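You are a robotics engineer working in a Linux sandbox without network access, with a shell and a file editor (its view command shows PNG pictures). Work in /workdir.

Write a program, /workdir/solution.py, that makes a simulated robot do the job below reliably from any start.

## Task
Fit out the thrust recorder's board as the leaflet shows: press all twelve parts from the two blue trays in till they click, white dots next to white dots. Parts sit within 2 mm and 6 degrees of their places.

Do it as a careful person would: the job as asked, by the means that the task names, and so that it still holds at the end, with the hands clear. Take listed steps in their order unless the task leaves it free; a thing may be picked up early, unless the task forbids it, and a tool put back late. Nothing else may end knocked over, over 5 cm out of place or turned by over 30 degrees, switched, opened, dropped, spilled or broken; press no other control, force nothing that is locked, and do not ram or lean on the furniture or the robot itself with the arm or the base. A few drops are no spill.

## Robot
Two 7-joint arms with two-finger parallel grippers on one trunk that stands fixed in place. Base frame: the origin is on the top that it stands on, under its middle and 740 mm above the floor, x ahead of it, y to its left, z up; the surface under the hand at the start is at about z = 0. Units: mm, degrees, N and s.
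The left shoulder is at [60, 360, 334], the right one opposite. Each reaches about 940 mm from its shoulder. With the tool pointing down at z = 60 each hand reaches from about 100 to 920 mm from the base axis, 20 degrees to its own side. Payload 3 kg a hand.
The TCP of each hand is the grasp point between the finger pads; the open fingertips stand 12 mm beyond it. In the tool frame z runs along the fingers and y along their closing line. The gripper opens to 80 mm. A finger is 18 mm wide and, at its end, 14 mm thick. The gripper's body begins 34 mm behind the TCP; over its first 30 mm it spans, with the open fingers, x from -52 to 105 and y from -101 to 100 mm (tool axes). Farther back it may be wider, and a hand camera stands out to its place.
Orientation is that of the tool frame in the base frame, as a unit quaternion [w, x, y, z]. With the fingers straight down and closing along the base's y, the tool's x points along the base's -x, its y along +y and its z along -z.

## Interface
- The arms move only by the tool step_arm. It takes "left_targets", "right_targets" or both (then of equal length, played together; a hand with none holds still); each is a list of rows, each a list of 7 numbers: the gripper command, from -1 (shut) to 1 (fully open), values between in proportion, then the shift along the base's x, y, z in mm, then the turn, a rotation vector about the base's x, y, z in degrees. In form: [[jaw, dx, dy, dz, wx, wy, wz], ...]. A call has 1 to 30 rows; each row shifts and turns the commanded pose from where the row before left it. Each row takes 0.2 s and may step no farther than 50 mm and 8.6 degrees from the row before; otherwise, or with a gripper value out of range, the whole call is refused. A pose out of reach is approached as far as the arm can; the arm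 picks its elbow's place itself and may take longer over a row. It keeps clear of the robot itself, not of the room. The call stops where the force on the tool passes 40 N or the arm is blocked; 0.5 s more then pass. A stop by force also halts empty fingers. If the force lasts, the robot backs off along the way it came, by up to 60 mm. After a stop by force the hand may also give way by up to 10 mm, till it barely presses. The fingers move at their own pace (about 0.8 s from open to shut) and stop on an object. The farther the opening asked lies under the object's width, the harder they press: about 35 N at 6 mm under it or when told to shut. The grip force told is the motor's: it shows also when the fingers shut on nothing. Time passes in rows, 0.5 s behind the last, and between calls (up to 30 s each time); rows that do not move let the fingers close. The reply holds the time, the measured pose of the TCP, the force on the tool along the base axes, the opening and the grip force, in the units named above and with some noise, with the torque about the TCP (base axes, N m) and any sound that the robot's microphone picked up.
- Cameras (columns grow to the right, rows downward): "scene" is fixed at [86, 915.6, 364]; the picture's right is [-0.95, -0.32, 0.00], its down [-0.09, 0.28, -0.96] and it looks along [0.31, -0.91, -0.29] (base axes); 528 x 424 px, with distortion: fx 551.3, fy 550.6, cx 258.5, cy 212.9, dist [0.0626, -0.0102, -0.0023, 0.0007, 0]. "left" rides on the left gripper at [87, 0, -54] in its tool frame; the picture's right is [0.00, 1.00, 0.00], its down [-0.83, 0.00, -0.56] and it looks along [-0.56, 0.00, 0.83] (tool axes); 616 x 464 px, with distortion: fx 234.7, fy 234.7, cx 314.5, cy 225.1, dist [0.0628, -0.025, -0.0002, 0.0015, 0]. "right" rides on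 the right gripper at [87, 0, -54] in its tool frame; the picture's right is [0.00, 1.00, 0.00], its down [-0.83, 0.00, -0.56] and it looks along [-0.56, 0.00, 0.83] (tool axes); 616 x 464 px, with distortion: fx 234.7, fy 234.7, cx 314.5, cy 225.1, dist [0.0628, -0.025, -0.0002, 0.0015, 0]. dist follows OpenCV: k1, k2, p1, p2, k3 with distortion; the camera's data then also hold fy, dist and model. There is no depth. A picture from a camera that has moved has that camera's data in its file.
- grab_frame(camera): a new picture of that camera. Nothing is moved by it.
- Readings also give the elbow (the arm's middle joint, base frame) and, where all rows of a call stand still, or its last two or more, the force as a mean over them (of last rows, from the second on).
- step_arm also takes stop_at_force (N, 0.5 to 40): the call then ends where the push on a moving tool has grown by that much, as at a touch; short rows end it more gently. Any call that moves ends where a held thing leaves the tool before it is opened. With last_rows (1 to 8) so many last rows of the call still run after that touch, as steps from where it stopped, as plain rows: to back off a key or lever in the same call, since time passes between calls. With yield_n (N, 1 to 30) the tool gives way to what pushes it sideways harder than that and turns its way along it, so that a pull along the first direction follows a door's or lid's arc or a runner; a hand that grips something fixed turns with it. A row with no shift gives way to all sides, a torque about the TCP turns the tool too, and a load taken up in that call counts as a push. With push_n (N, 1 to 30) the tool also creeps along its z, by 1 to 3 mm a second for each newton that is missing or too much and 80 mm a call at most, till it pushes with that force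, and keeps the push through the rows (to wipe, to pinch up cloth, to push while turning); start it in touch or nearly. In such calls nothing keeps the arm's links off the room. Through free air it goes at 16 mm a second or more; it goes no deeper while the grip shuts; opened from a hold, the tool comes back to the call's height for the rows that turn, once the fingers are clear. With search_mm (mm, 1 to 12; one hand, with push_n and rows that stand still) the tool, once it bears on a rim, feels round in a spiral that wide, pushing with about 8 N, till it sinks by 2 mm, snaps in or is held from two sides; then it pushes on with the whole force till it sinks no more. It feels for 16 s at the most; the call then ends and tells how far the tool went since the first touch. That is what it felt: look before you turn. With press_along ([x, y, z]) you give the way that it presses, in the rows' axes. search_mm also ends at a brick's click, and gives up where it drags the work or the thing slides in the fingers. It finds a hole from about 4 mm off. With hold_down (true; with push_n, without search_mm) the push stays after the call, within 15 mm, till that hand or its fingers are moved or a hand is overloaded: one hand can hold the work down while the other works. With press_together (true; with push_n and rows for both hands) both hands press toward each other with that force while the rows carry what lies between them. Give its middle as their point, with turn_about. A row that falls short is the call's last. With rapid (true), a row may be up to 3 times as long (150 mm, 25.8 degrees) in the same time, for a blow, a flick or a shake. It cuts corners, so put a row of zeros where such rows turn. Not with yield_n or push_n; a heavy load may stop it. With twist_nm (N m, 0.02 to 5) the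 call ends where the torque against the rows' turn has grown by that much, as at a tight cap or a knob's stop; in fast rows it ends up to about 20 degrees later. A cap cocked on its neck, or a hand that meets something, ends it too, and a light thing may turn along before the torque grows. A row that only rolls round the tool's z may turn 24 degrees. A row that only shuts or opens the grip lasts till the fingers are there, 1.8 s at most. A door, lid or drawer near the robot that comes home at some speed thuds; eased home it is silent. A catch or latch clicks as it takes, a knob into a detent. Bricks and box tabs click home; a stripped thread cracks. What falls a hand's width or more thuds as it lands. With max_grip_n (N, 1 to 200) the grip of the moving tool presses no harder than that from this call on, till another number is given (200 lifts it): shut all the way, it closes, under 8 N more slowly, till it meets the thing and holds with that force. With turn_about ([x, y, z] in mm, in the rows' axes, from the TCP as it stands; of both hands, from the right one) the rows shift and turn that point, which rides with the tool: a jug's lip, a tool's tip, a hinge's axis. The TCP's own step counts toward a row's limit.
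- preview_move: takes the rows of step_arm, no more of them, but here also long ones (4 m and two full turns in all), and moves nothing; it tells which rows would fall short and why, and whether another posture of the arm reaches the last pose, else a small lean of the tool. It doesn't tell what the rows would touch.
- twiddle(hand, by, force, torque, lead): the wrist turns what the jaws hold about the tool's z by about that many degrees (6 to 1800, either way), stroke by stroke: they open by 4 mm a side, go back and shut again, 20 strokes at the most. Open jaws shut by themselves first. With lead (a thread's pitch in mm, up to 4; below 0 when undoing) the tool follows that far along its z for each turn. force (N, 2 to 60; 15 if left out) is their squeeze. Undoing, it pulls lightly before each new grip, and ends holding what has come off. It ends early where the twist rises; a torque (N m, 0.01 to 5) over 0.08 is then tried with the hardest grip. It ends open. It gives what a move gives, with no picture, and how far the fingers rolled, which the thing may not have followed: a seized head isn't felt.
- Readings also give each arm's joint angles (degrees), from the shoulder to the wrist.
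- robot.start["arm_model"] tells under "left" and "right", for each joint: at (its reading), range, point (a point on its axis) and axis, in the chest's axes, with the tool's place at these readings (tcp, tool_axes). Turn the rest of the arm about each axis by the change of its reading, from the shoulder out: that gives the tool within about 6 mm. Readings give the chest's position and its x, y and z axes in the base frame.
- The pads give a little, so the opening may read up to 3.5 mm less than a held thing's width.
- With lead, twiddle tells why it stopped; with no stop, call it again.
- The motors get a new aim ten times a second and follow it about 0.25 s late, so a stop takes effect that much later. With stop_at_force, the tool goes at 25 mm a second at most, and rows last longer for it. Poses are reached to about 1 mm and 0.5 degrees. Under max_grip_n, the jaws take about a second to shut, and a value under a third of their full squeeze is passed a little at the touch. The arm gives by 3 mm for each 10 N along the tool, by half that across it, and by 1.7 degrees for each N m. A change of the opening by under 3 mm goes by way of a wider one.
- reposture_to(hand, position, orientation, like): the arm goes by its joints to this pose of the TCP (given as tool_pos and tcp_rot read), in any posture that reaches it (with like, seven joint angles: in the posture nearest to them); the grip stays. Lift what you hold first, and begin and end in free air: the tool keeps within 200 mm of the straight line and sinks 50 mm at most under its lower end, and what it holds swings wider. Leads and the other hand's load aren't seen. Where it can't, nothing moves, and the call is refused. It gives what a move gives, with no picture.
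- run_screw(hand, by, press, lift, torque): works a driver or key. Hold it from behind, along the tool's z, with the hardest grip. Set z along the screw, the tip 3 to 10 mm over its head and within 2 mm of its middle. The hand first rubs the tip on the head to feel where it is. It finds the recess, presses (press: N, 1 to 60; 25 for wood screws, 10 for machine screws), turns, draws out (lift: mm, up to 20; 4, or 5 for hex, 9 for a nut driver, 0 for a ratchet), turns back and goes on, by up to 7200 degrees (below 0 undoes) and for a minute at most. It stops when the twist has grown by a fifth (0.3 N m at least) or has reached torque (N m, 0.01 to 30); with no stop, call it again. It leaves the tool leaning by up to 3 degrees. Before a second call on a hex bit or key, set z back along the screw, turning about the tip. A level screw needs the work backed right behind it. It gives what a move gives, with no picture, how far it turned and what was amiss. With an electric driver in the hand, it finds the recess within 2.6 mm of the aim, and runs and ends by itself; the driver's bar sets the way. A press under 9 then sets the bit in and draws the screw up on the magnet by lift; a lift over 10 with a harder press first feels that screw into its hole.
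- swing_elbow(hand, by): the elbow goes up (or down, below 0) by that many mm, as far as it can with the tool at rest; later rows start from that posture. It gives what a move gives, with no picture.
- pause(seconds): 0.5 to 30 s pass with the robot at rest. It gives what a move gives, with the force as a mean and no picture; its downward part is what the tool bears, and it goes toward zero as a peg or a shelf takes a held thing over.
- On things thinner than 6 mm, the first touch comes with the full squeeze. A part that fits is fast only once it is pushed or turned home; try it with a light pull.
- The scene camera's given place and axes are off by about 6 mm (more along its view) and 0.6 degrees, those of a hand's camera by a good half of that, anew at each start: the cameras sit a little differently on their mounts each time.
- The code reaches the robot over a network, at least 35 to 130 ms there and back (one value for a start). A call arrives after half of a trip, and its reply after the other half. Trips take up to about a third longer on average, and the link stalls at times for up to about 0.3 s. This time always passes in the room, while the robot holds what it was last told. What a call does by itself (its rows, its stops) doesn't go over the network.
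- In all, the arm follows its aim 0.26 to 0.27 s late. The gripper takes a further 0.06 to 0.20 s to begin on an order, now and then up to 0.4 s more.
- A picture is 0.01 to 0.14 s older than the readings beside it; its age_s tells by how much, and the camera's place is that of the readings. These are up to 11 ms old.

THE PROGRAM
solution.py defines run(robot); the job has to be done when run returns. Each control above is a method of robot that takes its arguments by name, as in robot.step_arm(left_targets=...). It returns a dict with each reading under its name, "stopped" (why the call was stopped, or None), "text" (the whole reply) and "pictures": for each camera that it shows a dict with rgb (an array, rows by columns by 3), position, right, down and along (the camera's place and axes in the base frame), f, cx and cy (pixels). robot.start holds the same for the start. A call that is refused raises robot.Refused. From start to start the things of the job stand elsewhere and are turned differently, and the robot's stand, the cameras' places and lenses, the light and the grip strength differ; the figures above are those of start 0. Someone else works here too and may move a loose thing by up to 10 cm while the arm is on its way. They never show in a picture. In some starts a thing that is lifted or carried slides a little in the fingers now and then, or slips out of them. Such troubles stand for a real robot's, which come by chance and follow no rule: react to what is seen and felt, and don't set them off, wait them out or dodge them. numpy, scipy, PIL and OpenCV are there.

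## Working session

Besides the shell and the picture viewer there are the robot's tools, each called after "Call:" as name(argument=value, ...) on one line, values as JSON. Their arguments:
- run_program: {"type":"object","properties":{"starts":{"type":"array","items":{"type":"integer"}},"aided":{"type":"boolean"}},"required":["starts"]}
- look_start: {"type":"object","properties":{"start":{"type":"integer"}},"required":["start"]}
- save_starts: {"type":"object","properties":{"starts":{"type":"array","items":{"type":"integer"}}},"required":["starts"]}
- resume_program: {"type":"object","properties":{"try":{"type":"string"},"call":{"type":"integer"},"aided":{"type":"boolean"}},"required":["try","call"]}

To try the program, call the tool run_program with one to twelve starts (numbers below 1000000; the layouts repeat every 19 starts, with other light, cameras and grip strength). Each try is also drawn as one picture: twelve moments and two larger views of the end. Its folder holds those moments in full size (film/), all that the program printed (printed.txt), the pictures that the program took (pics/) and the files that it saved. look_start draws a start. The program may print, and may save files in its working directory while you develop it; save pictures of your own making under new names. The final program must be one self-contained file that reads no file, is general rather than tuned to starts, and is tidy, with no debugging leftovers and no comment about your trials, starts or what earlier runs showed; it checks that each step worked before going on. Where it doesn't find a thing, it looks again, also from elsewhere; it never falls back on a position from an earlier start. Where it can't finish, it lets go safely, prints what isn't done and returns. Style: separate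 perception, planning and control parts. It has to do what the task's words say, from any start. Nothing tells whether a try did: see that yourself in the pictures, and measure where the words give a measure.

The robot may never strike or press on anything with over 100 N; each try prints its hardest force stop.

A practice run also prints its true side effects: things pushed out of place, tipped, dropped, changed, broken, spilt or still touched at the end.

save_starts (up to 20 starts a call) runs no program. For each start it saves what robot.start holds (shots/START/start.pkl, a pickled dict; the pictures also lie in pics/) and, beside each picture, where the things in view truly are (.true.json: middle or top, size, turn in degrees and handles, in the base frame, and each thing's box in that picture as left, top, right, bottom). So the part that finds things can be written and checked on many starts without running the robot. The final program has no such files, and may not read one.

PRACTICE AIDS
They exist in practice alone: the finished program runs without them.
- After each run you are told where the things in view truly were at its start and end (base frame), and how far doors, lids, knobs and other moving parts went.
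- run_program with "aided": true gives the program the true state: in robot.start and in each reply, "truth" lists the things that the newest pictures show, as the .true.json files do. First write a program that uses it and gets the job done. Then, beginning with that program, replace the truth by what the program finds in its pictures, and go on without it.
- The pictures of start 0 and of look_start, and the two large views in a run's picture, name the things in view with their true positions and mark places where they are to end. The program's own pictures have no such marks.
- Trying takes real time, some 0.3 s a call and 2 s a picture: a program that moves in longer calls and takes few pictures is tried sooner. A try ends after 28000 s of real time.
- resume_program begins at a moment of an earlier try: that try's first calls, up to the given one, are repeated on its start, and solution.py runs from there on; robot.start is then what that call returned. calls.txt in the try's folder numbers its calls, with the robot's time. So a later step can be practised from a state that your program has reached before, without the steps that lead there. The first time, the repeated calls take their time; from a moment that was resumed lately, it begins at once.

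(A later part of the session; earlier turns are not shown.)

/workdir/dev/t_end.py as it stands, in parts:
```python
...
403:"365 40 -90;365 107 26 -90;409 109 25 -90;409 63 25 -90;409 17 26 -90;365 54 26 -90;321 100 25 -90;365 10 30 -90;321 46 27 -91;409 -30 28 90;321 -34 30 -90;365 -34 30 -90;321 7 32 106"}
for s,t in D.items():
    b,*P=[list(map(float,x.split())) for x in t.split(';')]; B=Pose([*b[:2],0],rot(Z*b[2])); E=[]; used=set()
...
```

Call:
run_program(starts=[399,401,410,411,412,413,415,416,417,419,423,427])

```text
start 399: the program ran to its end; ended at 1264 s after 1020 calls; force stops 0; side effects: none; picture: runs/034_start399/film.png
truly, at the start (base frame, mm): recorder carrier board middle [356.0, 3.0, 18.0], turned -94.0 degrees; blue processor module middle [183.0, 144.0, 6.0], turned 132.0 degrees; green amplifier module middle [452.0, 246.0, 9.0], turned -74.0 degrees; green amplifier module middle [242.0, -242.0, 5.0], turned -92.0 degrees; red current module middle [481.0, -83.0, 6.0], turned 45.0 degrees; purple clock module middle [255.0, 399.0, 6.0], turned 114.0 degrees; teal display module middle [479.0, 103.0, 6.0], turned -38.0 degrees; orange relay middle [471.0, -32.0, 10.0], turned -157.0 degrees; black buzzer middle [492.0, 24.0, 8.0], turned 58.0 degrees; yellow fuse middle [346.0, -340.0, 6.0], turned -39.0 degrees; green terminal plug middle [405.0, -263.0, 10.0], turned -103.0 degrees; green terminal plug middle [383.0, 196.0, 10.0], turned 71.0 degrees; silver menu knob middle [205.0, 29.0, 8.0], turned 47.0 degrees; thrust recorder leaflet middle [615.0, -10.0, 133.0], turned -90.0 degrees; blue parts tray middle [365.0, -265.0, 7.0], turned -90.0 degrees; yellow duster middle [341.0, -594.0, 17.0]
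truly, at the end (base frame, mm): recorder carrier board middle [355.0, 3.0, 18.0], turned -94.0 degrees; blue processor module middle [360.0, 70.0, 26.0], turned -95.0 degrees; green amplifier module middle [404.0, 69.0, 26.0], turned -95.0 degrees; green amplifier module middle [401.0, 22.0, 25.0], turned -94.0 degrees; red current module middle [397.0, -23.0, 26.0], turned -94.0 degrees; purple clock module middle [356.0, 17.0, 26.0], turned -94.0 degrees; teal display module middle [316.0, 67.0, 25.0], turned -94.0 degrees; orange relay middle [353.0, -26.0, 30.0], turned -94.0 degrees; black buzzer middle [312.0, 13.0, 27.0], turned -95.0 degrees; yellow fuse middle [394.0, -69.0, 28.0], turned -94.0 degrees; green terminal plug middle [350.0, -70.0, 30.0], turned -94.0 degrees; green terminal plug middle [306.0, -67.0, 30.0], turned -94.0 degrees; silver menu knob middle [309.0, -26.0, 32.0], turned 3.0 degrees
all twelve parts are in

start 401: the program ran to its end; ended at 1297 s after 1091 calls; force stops 0; side effects: none; picture: runs/034_start401/film.png
truly, at the start (base frame, mm): recorder carrier board middle [354.0, 6.0, 18.0], turned -91.0 degrees; blue processor module middle [161.0, 285.0, 6.0], turned 35.0 degrees; green amplifier module middle [416.0, 196.0, 9.0], turned 74.0 degrees; green amplifier module middle [308.0, -190.0, 9.0], turned 138.0 degrees; red current module middle [240.0, -232.0, 6.0], turned 94.0 degrees; purple clock module middle [305.0, 403.0, 6.0], turned 153.0 degrees; teal display module middle [528.0, 277.0, 6.0], turned -166.0 degrees; orange relay middle [418.0, -348.0, 14.0], turned -87.0 degrees; black buzzer middle [456.0, 8.0, 8.0], turned -149.0 degrees; yellow fuse middle [365.0, -180.0,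 6.0], turned 140.0 degrees; green terminal plug middle [219.0, -121.0, 6.0], turned -125.0 degrees; green terminal plug middle [226.0, -54.0, 6.0], turned -45.0 degrees; silver menu knob middle [475.0, -127.0, 8.0], turned -106.0 degrees; thrust recorder leaflet middle [615.0, -10.0, 133.0], turned -90.0 degrees; blue module tray middle [365.0, 245.0, 7.0], turned -90.0 degrees; blue parts tray middle [361.0, -268.0, 7.0], turned -90.0 degrees
truly, at the end (base frame, mm): recorder carrier board middle [354.0, 6.0, 18.0], turned -91.0 degrees; blue processor module middle [355.0, 73.0, 27.0], turned -91.0 degrees; green amplifier module middle [398.0, 27.0, 25.0], turned -90.0 degrees; green amplifier module middle [399.0, 74.0, 25.0], turned -90.0 degrees; red current module middle [398.0, -18.0, 26.0], turned -91.0 degrees; purple clock module middle [354.0, 20.0, 26.0], turned -91.0 degrees; teal display module middle [311.0, 66.0, 25.0], turned -91.0 degrees; orange relay middle [354.0, -23.0, 30.0], turned -90.0 degrees; black buzzer middle [310.0, 13.0, 27.0], turned -90.0 degrees; yellow fuse middle [397.0, -64.0, 28.0], turned 89.0 degrees; green terminal plug middle [353.0, -68.0, 30.0], turned -90.0 degrees; green terminal plug middle [309.0, -67.0, 30.0], turned -91.0 degrees; silver menu knob middle [310.0, -26.0, 32.0], turned -83.0 degrees
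CLOCK: the clock module has turned in the right hand
CLOCK: the clock module slipped out of the right hand
all twelve parts are in

start 410: the program ran to its end; ended at 1275 s after 1027 calls; force stops 0; side effects: none; picture: runs/034_start410/film.png
truly, at the start (base frame, mm): recorder carrier board middle [313.0, 88.0, 18.0], turned -92.0 degrees; blue processor module middle [325.0, 411.0, 10.0], turned -158.0 degrees; green amplifier module middle [243.0, 422.0, 9.0], turned 65.0 degrees; green amplifier module middle [59.0, -192.0, 5.0], turned 70.0 degrees; red current module middle [387.0, -150.0, 10.0], turned 100.0 degrees; purple clock module middle [424.0, 27.0, 6.0], turned 169.0 degrees; teal display module middle [158.0, 220.0, 6.0], turned 66.0 degrees; orange relay middle [161.0, -2.0, 10.0], turned -154.0 degrees; black buzzer middle [332.0, 512.0, 8.0], turned 154.0 degrees; yellow fuse middle [308.0, -83.0, 6.0], turned 160.0 degrees; green terminal plug middle [462.0, -172.0, 6.0], turned -114.0 degrees; green terminal plug middle [287.0, 350.0, 10.0], turned -63.0 degrees; silver menu knob middle [368.0, -108.0, 12.0], turned 82.0 degrees; thrust recorder leaflet middle [562.0, 87.0, 133.0], turned -89.0 degrees; blue parts tray middle [315.0, -165.0, 7.0], turned -90.0 degrees; blue module tray middle [315.0, 345.0, 7.0], turned -90.0 degrees
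truly, at the end (base frame, mm): recorder carrier board middle [313.0, 88.0, 18.0], turned -92.0 degrees; blue processor module middle [315.0, 154.0, 26.0], turned -92.0 degrees; green amplifier module middle [359.0, 154.0, 25.0], turned -92.0 degrees; green amplifier module middle [358.0, 109.0, 25.0], turned -92.0 degrees; red current module middle [356.0, 63.0, 26.0], turned -91.0 degrees; purple clock module middle [313.0, 102.0, 26.0], turned -92.0 degrees; teal display module middle [271.0, 149.0, 25.0], turned -92.0 degrees; orange relay middle [312.0, 58.0, 31.0], turned -92.0 degrees; black buzzer middle [269.0, 95.0, 27.0], turned -94.0 degrees; yellow fuse middle [355.0, 17.0, 28.0], turned 88.0 degrees; green terminal plug middle [267.0, 15.0, 30.0], turned -92.0 degrees; green terminal plug middle [311.0, 14.0, 30.0], turned -92.0 degrees; silver menu knob middle [268.0, 56.0, 32.0], turned 88.0 degrees
all twelve parts are in

start 411: the program ran to its end; ended at 1284 s after 1020 calls; force stops 0; side effects: none; picture: runs/034_start411/film.png
truly, at the start (base frame, mm): recorder carrier board middle [379.0, -60.0, 18.0], turned -87.0 degrees; blue processor module middle [340.0, 277.0, 10.0], turned 41.0 degrees; green amplifier module middle [254.0, -50.0, 5.0], turned 1.0 degrees; green amplifier module middle [390.0, -381.0, 9.0], turned -17.0 degrees; red current module middle [571.0, -310.0, 6.0], turned 3.0 degrees; purple clock module middle [165.0, 105.0, 6.0], turned -167.0 degrees; teal display module middle [156.0, 230.0, 6.0], turned -88.0 degrees; orange relay middle [408.0, -224.0, 14.0], turned -169.0 degrees; black buzzer middle [487.0, 4.0, 8.0], turned -170.0 degrees; green terminal plug middle [404.0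, -293.0, 10.0], turned 30.0 degrees; green terminal plug middle [282.0, 216.0, 10.0], turned -32.0 degrees; silver menu knob middle [137.0, -212.0, 8.0], turned -4.0 degrees; thrust recorder leaflet middle [615.0, -60.0, 133.0], turned -90.0 degrees; yellow duster middle [341.0, -644.0, 17.0]; blue parts tray middle [365.0, -315.0, 7.0], turned -90.0 degrees
truly, at the end (base frame, mm): recorder carrier board middle [379.0, -60.0, 18.0], turned -87.0 degrees; blue processor module middle [376.0, 5.0, 26.0], turned -87.0 degrees; green amplifier module middle [420.0, 10.0, 25.0], turned -87.0 degrees; green amplifier module middle [422.0, -36.0, 26.0], turned -87.0 degrees; red current module middle [424.0, -82.0, 27.0], turned -87.0 degrees; purple clock module middle [378.0, -47.0, 26.0], turned -87.0 degrees; teal display module middle [332.0, -2.0, 26.0], turned -87.0 degrees; orange relay middle [381.0, -91.0, 30.0], turned -87.0 degrees; black buzzer middle [335.0, -57.0, 27.0], turned -86.0 degrees; yellow fuse middle [427.0, -128.0, 28.0], turned -87.0 degrees; green terminal plug middle [383.0, -135.0, 30.0], turned -88.0 degrees; green terminal plug middle [339.0, -137.0, 30.0], turned -88.0 degrees; silver menu knob middle [337.0, -96.0, 32.0], turned 17.0 degrees
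POWER: the terminal plug is not seen where it was
all twelve parts are in

start 412: the program ran to its end; ended at 1632 s after 1378 calls; force stops 0; side effects: none; picture: runs/034_start412/film.png
truly, at the start (base frame, mm): recorder carrier board middle [326.0, -45.0, 18.0], turned -89.0 degrees; blue processor module middle [338.0, 108.0, 10.0], turned -147.0 degrees; green amplifier module middle [189.0, -50.0, 5.0], turned -96.0 degrees; green amplifier module middle [328.0, -192.0, 5.0], turned 1.0 degrees; red current module middle [387.0, -283.0, 10.0], turned 39.0 degrees; purple clock module middle [237.0, 351.0, 6.0], turned -58.0 degrees; teal display module middle [279.0, 112.0, 10.0], turned 90.0 degrees; orange relay middle [297.0, -324.0, 14.0], turned 8.0 degrees; black buzzer middle [236.0, 112.0, 12.0], turned 99.0 degrees; yellow fuse middle [447.0, -176.0, 9.0], turned 0.0 degrees; green terminal plug middle [207.0, -374.0, 6.0], turned -178.0 degrees; green terminal plug middle [263.0, 220.0, 10.0], turned 67.0 degrees; silver menu knob middle [392.0, -399.0, 12.0], turned 103.0 degrees; thrust recorder leaflet middle [565.0, -60.0, 133.0], turned -90.0 degrees; blue parts tray middle [326.0, -319.0, 7.0], turned -88.0 degrees; yellow duster middle [291.0, -644.0, 17.0]
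truly, at the end (base frame, mm): recorder carrier board middle [326.0, -45.0, 18.0], turned -89.0 degrees; blue processor module middle [325.0, 21.0, 26.0], turned -89.0 degrees; green amplifier module middle [370.0, -22.0, 25.0], turned -89.0 degrees; green amplifier module middle [369.0, 24.0, 25.0], turned -89.0 degrees; red current module middle [370.0, -68.0, 26.0], turned -89.0 degrees; purple clock module middle [326.0, -31.0, 27.0], turned -89.0 degrees; teal display module middle [281.0, 15.0, 25.0], turned -89.0 degrees; orange relay middle [327.0, -75.0, 30.0], turned -89.0 degrees; black buzzer middle [282.0, -40.0, 27.0], turned -90.0 degrees; yellow fuse middle [371.0, -115.0, 28.0], turned 91.0 degrees; green terminal plug middle [283.0, -120.0, 31.0], turned -89.0 degrees; green terminal plug middle [327.0, -119.0, 30.0], turned -90.0 degrees; silver menu knob middle [283.0, -79.0, 32.0], turned 158.0 degrees
THRUST: the amplifier slipped out of the right hand
RELAY: the relay is not seen where it was
POWER: the terminal plug is not seen where it was
all twelve parts are in

start 413: the program ran to its end; ended at 1245 s after 989 calls; force stops 0; side effects: none; picture: runs/034_start413/film.png
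truly, at the start (base frame, mm): recorder carrier board middle [365.0, 90.0, 18.0], turned -90.0 degrees; blue processor module middle [207.0, 152.0, 6.0], turned -99.0 degrees; green amplifier module middle [373.0, 344.0, 9.0], turned 22.0 degrees; green amplifier module middle [504.0, -206.0, 5.0], turned 8.0 degrees; red current module middle [368.0, -128.0, 10.0], turned -91.0 degrees; purple clock module middle [201.0, 102.0, 6.0], turned -2.0 degrees; teal display module middle [429.0, 369.0, 10.0], turned 6.0 degrees; orange relay middle [179.0, 2.0, 10.0], turned -33.0 degrees; black buzzer middle [198.0, 374.0, 8.0], turned 177.0 degrees; yellow fuse middle [472.0, 53.0, 9.0], turned -3.0 degrees; green terminal plug middle [471.0, 130.0, 6.0], turned -28.0 degrees; green terminal plug middle [471.0, 177.0, 6.0], turned 65.0 degrees; silver menu knob middle [221.0, -15.0, 8.0], turned -135.0 degrees; thrust recorder leaflet middle [606.0, 79.0, 133.0], turned -90.0 degrees; blue parts tray middle [365.0, -165.0, 7.0], turned -90.0 degrees; blue module tray middle [365.0, 345.0, 7.0], turned -90.0 degrees
truly, at the end (base frame, mm): recorder carrier board middle [365.0, 90.0, 18.0], turned -90.0 degrees; blue processor module middle [365.0, 156.0, 27.0], turned -90.0 degrees; green amplifier module middle [409.0, 158.0, 25.0], turned -90.0 degrees; green amplifier module middle [409.0, 112.0, 25.0], turned -90.0 degrees; red current module middle [409.0, 67.0, 26.0], turned -90.0 degrees; purple clock module middle [365.0, 105.0, 26.0], turned -90.0 degrees; teal display module middle [321.0, 150.0, 25.0], turned -91.0 degrees; orange relay middle [365.0, 61.0, 30.0], turned -90.0 degrees; black buzzer middle [321.0, 96.0, 27.0], turned -90.0 degrees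; yellow fuse middle [409.0, 20.0, 28.0], turned 90.0 degrees; green terminal plug middle [321.0, 16.0, 30.0], turned -91.0 degrees; green terminal plug middle [365.0, 17.0, 30.0], turned -90.0 degrees; silver menu knob middle [321.0, 57.0, 32.0], turned -123.0 degrees
POWER: the terminal plug slipped out of the right hand
all twelve parts are in

start 415: the program ran to its end; ended at 1207 s after 1059 calls; force stops 0; side effects: none; picture: runs/034_start415/film.png
truly, at the start (base frame, mm): recorder carrier board middle [306.0, 101.0, 18.0], turned -87.0 degrees; blue processor module middle [254.0, 330.0, 10.0], turned -45.0 degrees; green amplifier module middle [143.0, 195.0, 5.0], turned -95.0 degrees; green amplifier module middle [219.0, -250.0, 9.0], turned -139.0 degrees; red current module middle [223.0, -84.0, 10.0], turned -3.0 degrees; purple clock module middle [392.0, 433.0, 10.0], turned -46.0 degrees; teal display module middle [258.0, 263.0, 10.0], turned 156.0 degrees; orange relay middle [271.0, -46.0, 10.0], turned 6.0 degrees; black buzzer middle [413.0, 177.0, 8.0], turned 115.0 degrees; yellow fuse middle [185.0, 33.0, 9.0], turned -97.0 degrees; green terminal plug middle [406.0, 33.0, 6.0], turned 124.0 degrees; green terminal plug middle [357.0, 289.0, 10.0], turned -61.0 degrees; silver menu knob middle [375.0, -143.0, 12.0], turned 23.0 degrees; thrust recorder leaflet middle [567.0, 77.0, 133.0], turned -89.0 degrees; blue parts tray middle [311.0, -167.0, 7.0], turned -92.0 degrees; blue module tray middle [315.0, 345.0, 7.0], turned -90.0 degrees
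truly, at the end (base frame, mm): recorder carrier board middle [306.0, 101.0, 18.0], turned -87.0 degrees; blue processor module middle [302.0, 167.0, 26.0], turned -86.0 degrees; green amplifier module middle [349.0, 126.0, 25.0], turned -87.0 degrees; green amplifier module middle [346.0, 171.0, 25.0], turned -87.0 degrees; red current module middle [351.0, 80.0, 26.0], turned -87.0 degrees; purple clock module middle [305.0, 115.0, 26.0], turned -87.0 degrees; teal display module middle [259.0, 159.0, 25.0], turned -87.0 degrees; orange relay middle [308.0, 71.0, 30.0], turned -88.0 degrees; black buzzer middle [262.0, 105.0, 27.0], turned -88.0 degrees; yellow fuse middle [354.0, 34.0, 28.0], turned -86.0 degrees; green terminal plug middle [266.0, 25.0, 30.0], turned -87.0 degrees; green terminal plug middle [310.0, 28.0, 30.0], turned -87.0 degrees; silver menu knob middle [264.0, 66.0, 32.0], turned 54.0 degrees
CLOCK: the right hand did not get a proper hold of the clock module
all twelve parts are in

start 416: the program ran to its end; ended at 1374 s after 1074 calls; force stops 1, the hardest at 40 N; side effects: none; picture: runs/034_start416/film.png
truly, at the start (base frame, mm): recorder carrier board middle [292.0, -79.0, 18.0], turned -159.0 degrees; blue processor module middle [305.0, 287.0, 10.0], turned -21.0 degrees; green amplifier module middle [378.0, 119.0, 9.0], turned 142.0 degrees; green amplifier module middle [287.0, -230.0, 9.0], turned 167.0 degrees; red current module middle [225.0, -392.0, 10.0], turned -142.0 degrees; purple clock module middle [306.0, 246.0, 10.0], turned -176.0 degrees; teal display module middle [184.0, 85.0, 6.0], turned 66.0 degrees; orange relay middle [404.0, -459.0, 10.0], turned -151.0 degrees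; black buzzer middle [263.0, 181.0, 12.0], turned 11.0 degrees; yellow fuse middle [442.0, -211.0, 9.0], turned -24.0 degrees; green terminal plug middle [324.0, -441.0, 6.0], turned 94.0 degrees; green terminal plug middle [426.0, 72.0, 6.0], turned 28.0 degrees; silver menu knob middle [237.0, -223.0, 12.0], turned -92.0 degrees; thrust recorder leaflet middle [565.0, -60.0, 133.0], turned -90.0 degrees; yellow duster middle [291.0, -644.0, 17.0]; blue parts tray middle [315.0, -315.0, 7.0], turned -90.0 degrees
truly, at the end (base frame, mm): recorder carrier board middle [292.0, -79.0, 18.0], turned -159.0 degrees; blue processor module middle [354.0, -56.0, 26.0], turned -159.0 degrees; green amplifier module middle [328.0, -113.0, 25.0], turned -159.0 degrees; green amplifier module middle [371.0, -97.0, 25.0], turned -159.0 degrees; red current module middle [285.0, -129.0, 26.0], turned -159.0 degrees; purple clock module middle [305.0, -74.0, 26.0], turned -160.0 degrees; teal display module middle [332.0, -17.0, 25.0], turned -159.0 degrees; orange relay middle [264.0, -90.0, 30.0], turned -159.0 degrees; black buzzer middle [282.0, -36.0, 27.0], turned -159.0 degrees; yellow fuse middle [242.0, -145.0, 28.0], turned -159.0 degrees; green terminal plug middle [222.0, -106.0, 30.0], turned -159.0 degrees; green terminal plug middle [207.0, -64.0, 30.0], turned -159.0 degrees; silver menu knob middle [245.0, -50.0, 32.0], turned -81.0 degrees
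all twelve parts are in

start 417: the program ran to its end; ended at 1145 s after 934 calls; force stops 0; side effects: none; picture: runs/034_start417/film.png
truly, at the start (base frame, mm): recorder carrier board middle [394.0, 240.0, 18.0], turned -106.0 degrees; blue processor module middle [500.0, 499.0, 6.0], turned 90.0 degrees; green amplifier module middle [522.0, 567.0, 5.0], turned 100.0 degrees; red current module middle [330.0, -29.0, 10.0], turned 46.0 degrees; purple clock module middle [352.0, 562.0, 10.0], turned -158.0 degrees; teal display module middle [373.0, 485.0, 10.0], turned 26.0 degrees; orange relay middle [379.0, -11.0, 14.0], turned 93.0 degrees; black buzzer middle [125.0, 506.0, 8.0], turned 106.0 degrees; yellow fuse middle [267.0, 233.0, 9.0], turned 121.0 degrees; green terminal plug middle [316.0, -114.0, 10.0], turned 100.0 degrees; green terminal plug middle [244.0, 493.0, 10.0], turned -68.0 degrees; silver menu knob middle [235.0, 273.0, 8.0], turned 73.0 degrees; blue module tray middle [365.0, 495.0, 7.0], turned -90.0 degrees; thrust recorder leaflet middle [615.0, 240.0, 133.0], turned -90.0 degrees; teal junior t-shirt middle [366.0, 800.0, 38.0]; blue parts tray middle [353.0, -23.0, 7.0], turned -93.0 degrees
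truly, at the end (base frame, mm): recorder carrier board middle [394.0, 240.0, 18.0], turned -106.0 degrees; blue processor module middle [412.0, 303.0, 26.0], turned -107.0 degrees; green amplifier module middle [442.0, 249.0, 25.0], turned -106.0 degrees; green amplifier module middle [455.0, 293.0, 26.0], turned -106.0 degrees; red current module middle [430.0, 204.0, 26.0], turned -106.0 degrees; purple clock module middle [398.0, 254.0, 26.0], turned -106.0 degrees; teal display module middle [368.0, 309.0, 25.0], turned -106.0 degrees; orange relay middle [386.0, 210.0, 30.0], turned -105.0 degrees; black buzzer middle [354.0, 257.0, 27.0], turned -106.0 degrees; yellow fuse middle [418.0, 161.0, 28.0], turned 75.0 degrees; green terminal plug middle [374.0, 169.0, 30.0], turned -106.0 degrees; green terminal plug middle [332.0, 180.0, 30.0], turned -106.0 degrees; silver menu knob middle [343.0, 220.0, 32.0], turned 61.0 degrees
all twelve parts are in

start 419: the program ran to its end; ended at 1373 s after 1091 calls; force stops 0; side effects: none; picture: runs/034_start419/film.png
truly, at the start (base frame, mm): recorder carrier board middle [338.0, -80.0, 18.0], turned -3.0 degrees; blue processor module middle [278.0, 114.0, 10.0], turned -102.0 degrees; green amplifier module middle [323.0, 277.0, 9.0], turned -118.0 degrees; green amplifier module middle [450.0, -302.0, 9.0], turned 127.0 degrees; red current module middle [352.0, -407.0, 10.0], turned 108.0 degrees; purple clock module middle [312.0, 346.0, 6.0], turned -42.0 degrees; teal display module middle [200.0, 267.0, 6.0], turned 147.0 degrees; orange relay middle [238.0, -359.0, 10.0], turned 2.0 degrees; black buzzer middle [462.0, 286.0, 11.0], turned -166.0 degrees; yellow fuse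 middle [478.0, -59.0, 9.0], turned -121.0 degrees; green terminal plug middle [271.0, 45.0, 6.0], turned -155.0 degrees; green terminal plug middle [316.0, 190.0, 10.0], turned 34.0 degrees; silver menu knob middle [275.0, -305.0, 12.0], turned -3.0 degrees; thrust recorder leaflet middle [611.0, -32.0, 133.0], turned -91.0 degrees; blue parts tray middle [365.0, -315.0, 7.0], turned -90.0 degrees; blue module tray middle [365.0, 195.0, 7.0], turned -90.0 degrees
truly, at the end (base frame, mm): recorder carrier board middle [338.0, -80.0, 18.0], turned -3.0 degrees; blue processor module middle [272.0, -77.0, 26.0], turned -3.0 degrees; green amplifier module middle [272.0, -33.0, 26.0], turned -3.0 degrees; green amplifier module middle [319.0, -35.0, 25.0], turned -3.0 degrees; red current module middle [364.0, -38.0, 26.0], turned -3.0 degrees; purple clock module middle [324.0, -80.0, 26.0], turned -3.0 degrees; teal display module middle [276.0, -121.0, 26.0], turned -3.0 degrees; orange relay middle [368.0, -82.0, 30.0], turned -3.0 degrees; black buzzer middle [330.0, -124.0, 27.0], turned -2.0 degrees; yellow fuse middle [410.0, -40.0, 28.0], turned -3.0 degrees; green terminal plug middle [410.0, -128.0, 30.0], turned -3.0 degrees; green terminal plug middle [412.0, -84.0, 30.0], turned -4.0 degrees; silver menu knob middle [369.0, -126.0, 32.0], turned 11.0 degrees
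all twelve parts are in

start 423: the program ran to its end; ended at 1516 s after 1234 calls; force stops 0; side effects: none; picture: runs/034_start423/film.png
truly, at the start (base frame, mm): recorder carrier board middle [378.0, -159.0, 18.0], turned -69.0 degrees; blue processor module middle [120.0, 144.0, 6.0], turned -59.0 degrees; green amplifier module middle [319.0, 100.0, 9.0], turned -105.0 degrees; green amplifier module middle [175.0, -250.0, 5.0], turned -15.0 degrees; red current module middle [178.0, -341.0, 6.0], turned -148.0 degrees; purple clock module middle [322.0, 5.0, 10.0], turned -124.0 degrees; teal display module middle [161.0, 18.0, 6.0], turned -15.0 degrees; orange relay middle [212.0, -195.0, 10.0], turned 6.0 degrees; black buzzer middle [426.0, 60.0, 12.0], turned -66.0 degrees; yellow fuse middle [397.0, -405.0, 6.0], turned 136.0 degrees; green terminal plug middle [207.0, -82.0, 6.0], turned 66.0 degrees; green terminal plug middle [416.0, 25.0, 10.0], turned -48.0 degrees; silver menu knob middle [418.0, -354.0, 12.0], turned -91.0 degrees; thrust recorder leaflet middle [602.0, -140.0, 133.0], turned -89.0 degrees; blue parts tray middle [360.0, -432.0, 7.0], turned -89.0 degrees; blue module tray middle [365.0, 95.0, 7.0], turned -90.0 degrees
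truly, at the end (base frame, mm): recorder carrier board middle [377.0, -159.0, 18.0], turned -69.0 degrees; blue processor module middle [354.0, -97.0, 26.0], turned -69.0 degrees; green amplifier module middle [411.0, -123.0, 25.0], turned -69.0 degrees; green amplifier module middle [394.0, -80.0, 25.0], turned -69.0 degrees; red current module middle [427.0, -165.0, 26.0], turned -69.0 degrees; purple clock module middle [373.0, -146.0, 26.0], turned -69.0 degrees; teal display module middle [315.0, -118.0, 25.0], turned -69.0 degrees; orange relay middle [388.0, -187.0, 30.0], turned -69.0 degrees; black buzzer middle [334.0, -169.0, 27.0], turned -69.0 degrees; yellow fuse middle [444.0, -209.0, 28.0], turned -69.0 degrees; green terminal plug middle [363.0, -244.0, 30.0], turned -69.0 degrees; green terminal plug middle [404.0, -228.0, 30.0], turned -69.0 degrees; silver menu knob middle [348.0, -205.0, 32.0], turned -68.0 degrees
FUSE: the fuse is not seen where it was
all twelve parts are in

start 427: the program ran to its end; ended at 1345 s after 1169 calls; force stops 0; side effects: none; picture: runs/034_start427/film.png
truly, at the start (base frame, mm): recorder carrier board middle [324.0, 49.0, 18.0], turned -92.0 degrees; blue processor module middle [389.0, 264.0, 10.0], turned 24.0 degrees; green amplifier module middle [210.0, 145.0, 5.0], turned 47.0 degrees; green amplifier module middle [238.0, -195.0, 9.0], turned -129.0 degrees; red current module middle [167.0, -28.0, 6.0], turned 2.0 degrees; purple clock module middle [156.0, 301.0, 6.0], turned 87.0 degrees; teal display module middle [140.0, 188.0, 6.0], turned 164.0 degrees; orange relay middle [455.0, -254.0, 10.0], turned 107.0 degrees; black buzzer middle [253.0, 336.0, 12.0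], turned -71.0 degrees; yellow fuse middle [195.0, -255.0, 9.0], turned -14.0 degrees; green terminal plug middle [337.0, -344.0, 6.0], turned 88.0 degrees; green terminal plug middle [312.0, 351.0, 10.0], turned 139.0 degrees; silver menu knob middle [312.0, -172.0, 12.0], turned -167.0 degrees; thrust recorder leaflet middle [558.0, 70.0, 133.0], turned -92.0 degrees; yellow duster middle [291.0, -544.0, 17.0]; blue parts tray middle [315.0, -215.0, 7.0], turned -90.0 degrees
truly, at the end (base frame, mm): recorder carrier board middle [324.0, 49.0, 18.0], turned -93.0 degrees; blue processor module middle [327.0, 115.0, 27.0], turned -93.0 degrees; green amplifier module middle [369.0, 69.0, 25.0], turned -93.0 degrees; green amplifier module middle [371.0, 115.0, 25.0], turned -92.0 degrees; red current module middle [367.0, 22.0, 26.0], turned -93.0 degrees; purple clock module middle [325.0, 63.0, 26.0], turned -93.0 degrees; teal display module middle [283.0, 111.0, 25.0], turned -93.0 degrees; orange relay middle [323.0, 19.0, 30.0], turned -93.0 degrees; black buzzer middle [280.0, 57.0, 27.0], turned -90.0 degrees; yellow fuse middle [365.0, -24.0, 28.0], turned -92.0 degrees; green terminal plug middle [321.0, -26.0, 30.0], turned -93.0 degrees; green terminal plug middle [277.0, -23.0, 30.0], turned -93.0 degrees; silver menu knob middle [279.0, 18.0, 32.0], turned -156.0 degrees
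FUSE: the fuse is not seen where it was
all twelve parts are in
```

```bash
cd /workdir/dev; python3 - <<'E'
s=open('t_end.py').read()
D='''D={399:"355 3 -94;360 70 26 -95;404 69 26 -95;401 22 25 -94;397 -23 26 -94;356 17 26 -94;316 67 25 -94;353 -26 30 -94;312 13 27 -95;394 -69 28 -94;350 -70 30 -94;306 -67 30 -94;309 -26 32 3",
401:"354 6 -91;355 73 27 -91;398 27 25 -90;399 74 25 -90;398 -18 26 -91;354 20 26 -91;311 66 25 -91;354 -23 30 -90;310 13 27 -90;397 -64 28 89;353 -68 30 -90;309 -67 30 -91;310 -26 32 -83",
410:"313 88 -92;315 154 26 -92;359 154 25 -92;358 109 25 -92;356 63 26 -91;313 102 26 -92;271 149 25 -92;312 58 31 -92;269 95 27 -94;355 17 28 88;267 15 30 -92;311 14 30 -92;268 56 32 88",
411:"379 -60 -87;376 5 26 -87;420 10 25 -87;422 -36 26 -87;424 -82 27 -87;378 -47 26 -87;332 -2 26 -87;381 -91 30 -87;335 -57 27 -86;427 -128 28 -87;383 -135 30 -88;339 -137 30 -88;337 -96 32 17",
412:"326 -45 -89;325 21 26 -89;370 -22 25 -89;369 24 25 -89;370 -68 26 -89;326 -31 27 -89;281 15 25 -89;327 -75 30 -89;282 -40 27 -90;371 -115 28 91;283 -120 31 -89;327 -119 30 -90;283 -79 32 158",
413:"365 90 -90;365 156 27 -90;409 158 25 -90;409 112 25 -90;409 67 26 -90;365 105 26 -90;321 150 25 -91;365 61 30 -90;321 96 27 -90;409 20 28 90;321 16 30 -91;365 17 30 -90;321 57 32 -123",
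415:"306 101 -87;302 167 26 -86;349 126 25 -87;346 171 25 -87;351 80 26 -87;305 115 26 -87;259 159 25 -87;308 71 30 -88;262 105 27 -88;354 34 28 -86;266 25 30 -87;310 28 30 -87;264 66 32 54",
416:"292 -79 -159;354 -56 26 -159;328 -113 25 -159;371 -97 25 -159;285 -129 26 -159;305 -74 26 -160;332 -17 25 -159;264 -90 30 -159;282 -36 27 -159;242 -145 28 -159;222 -106 30 -159;207 -64 30 -159;245 -50 32 -81",
417:"394 240 -106;412 303 26 -107;442 249 25 -106;455 293 26 -106;430 204 26 -106;398 254 26 -106;368 309 25 -106;386 210 30 -105;354 257 27 -106;418 161 28 75;374 169 30 -106;332 180 30 -106;343 220 32 61",
419:"338 -80 -3;272 -77 26 -3;272 -33 26 -3;319 -35 25 -3;364 -38 26 -3;324 -80 26 -3;276 -121 26 -3;368 -82 30 -3;330 -124 27 -2;410 -40 28 -3;410 -128 30 -3;412 -84 30 -4;369 -126 32 11",
423:"377 -159 -69;354 -97 26 -69;411 -123 25 -69;394 -80 25 -69;427 -165 26 -69;373 -146 26 -69;315 -118 25 -69;388 -187 30 -69;334 -169 27 -69;444 -209 28 -69;363 -244 30 -69;404 -228 30 -69;348 -205 32 -68",
427:"324 49 -93;327 115 27 -93;369 69 25 -93;371 115 25 -92;367 22 26 -93;325 63 26 -93;283 111 25 -93;323 19 30 -93;280 57 27 -90;365 -24 28 -92;321 -26 30 -93;277 -23 30 -93;279 18 32 -156"}
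'''
open('t_end2.py','w').write(s[:s.index('D={')]+D+s[s.index('for s,t in'):])
E
OMP_NUM_THREADS=1 python3 t_end2.py; cmp ../solution.py ../runs/034_start427/solution.py && echo "solution.py is the tested file"
```

```text
399 12 sockets; worst xy, z, turn [1.29 1.3  1.  ]
401 12 sockets; worst xy, z, turn [1.12 1.3  1.  ]
410 12 sockets; worst xy, z, turn [0.8 1.3 2. ]
411 12 sockets; worst xy, z, turn [1.13 1.3  1.  ]
412 12 sockets; worst xy, z, turn [0.81 1.6  1.  ]
413 12 sockets; worst xy, z, turn [1.  1.3 1. ]
415 12 sockets; worst xy, z, turn [0.91 1.3  1.  ]
416 12 sockets; worst xy, z, turn [1.32 1.3  1.  ]
417 12 sockets; worst xy, z, turn [1.21 1.3  1.  ]
419 12 sockets; worst xy, z, turn [0.73 1.3  1.  ]
423 12 sockets; worst xy, z, turn [1.02 1.3  0.  ]
427 12 sockets; worst xy, z, turn [1.41 1.3  3.  ]
solution.py is the tested file
```

View /workdir/runs/034_start412/film.png

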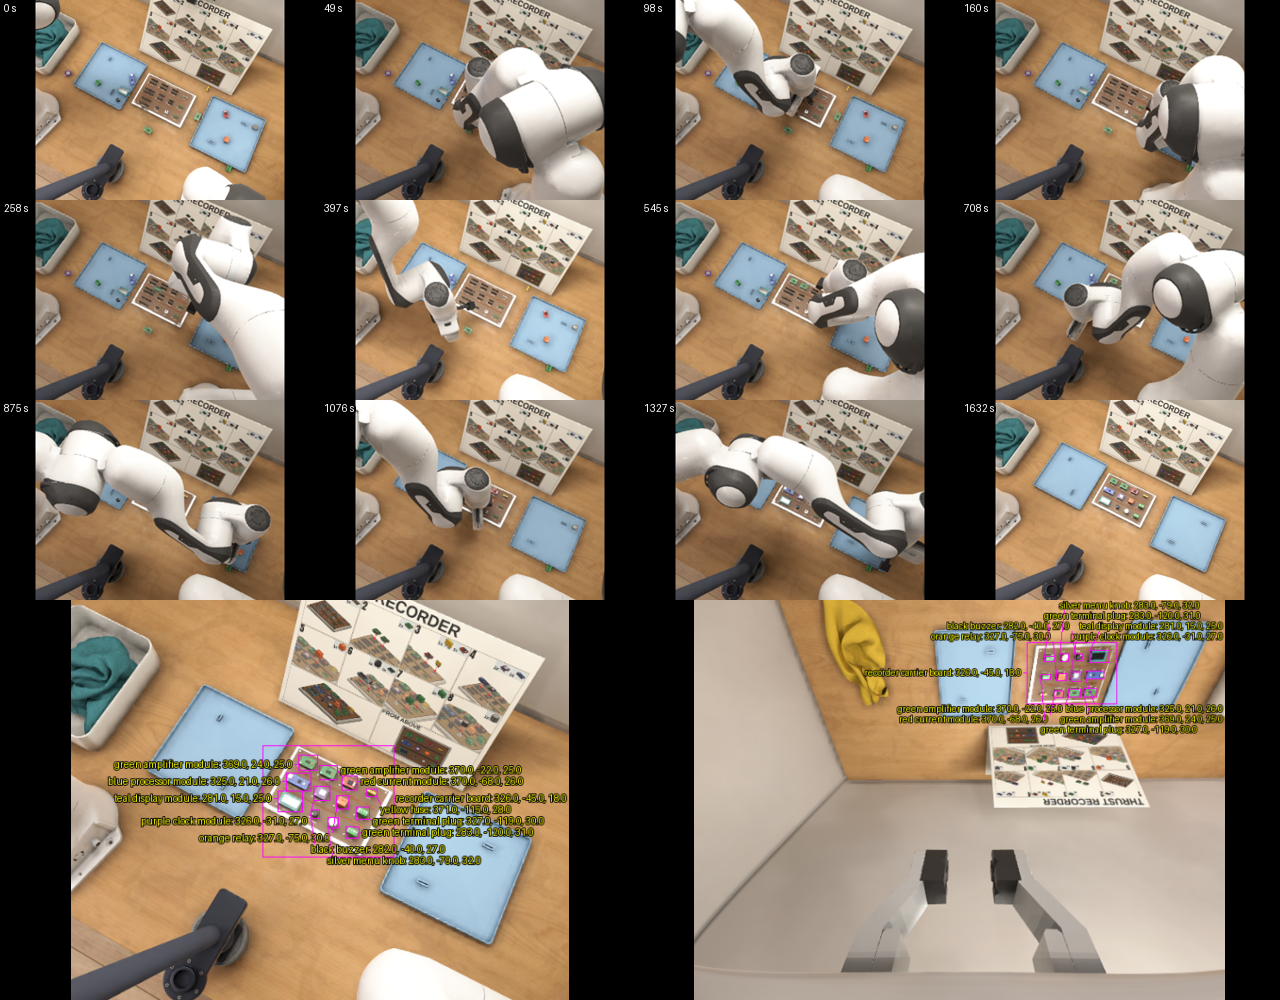

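```bash
cd /workdir && cmp solution.py dev/solution033.py && echo identical && python -m py_compile solution.py && echo compiles && wc -l solution.py && grep -nE "open\(|pickle|np\.load|imread|imwrite|truth|\.save\(" solution.py | head
```

```text
identical
compiles
2955 solution.py
```

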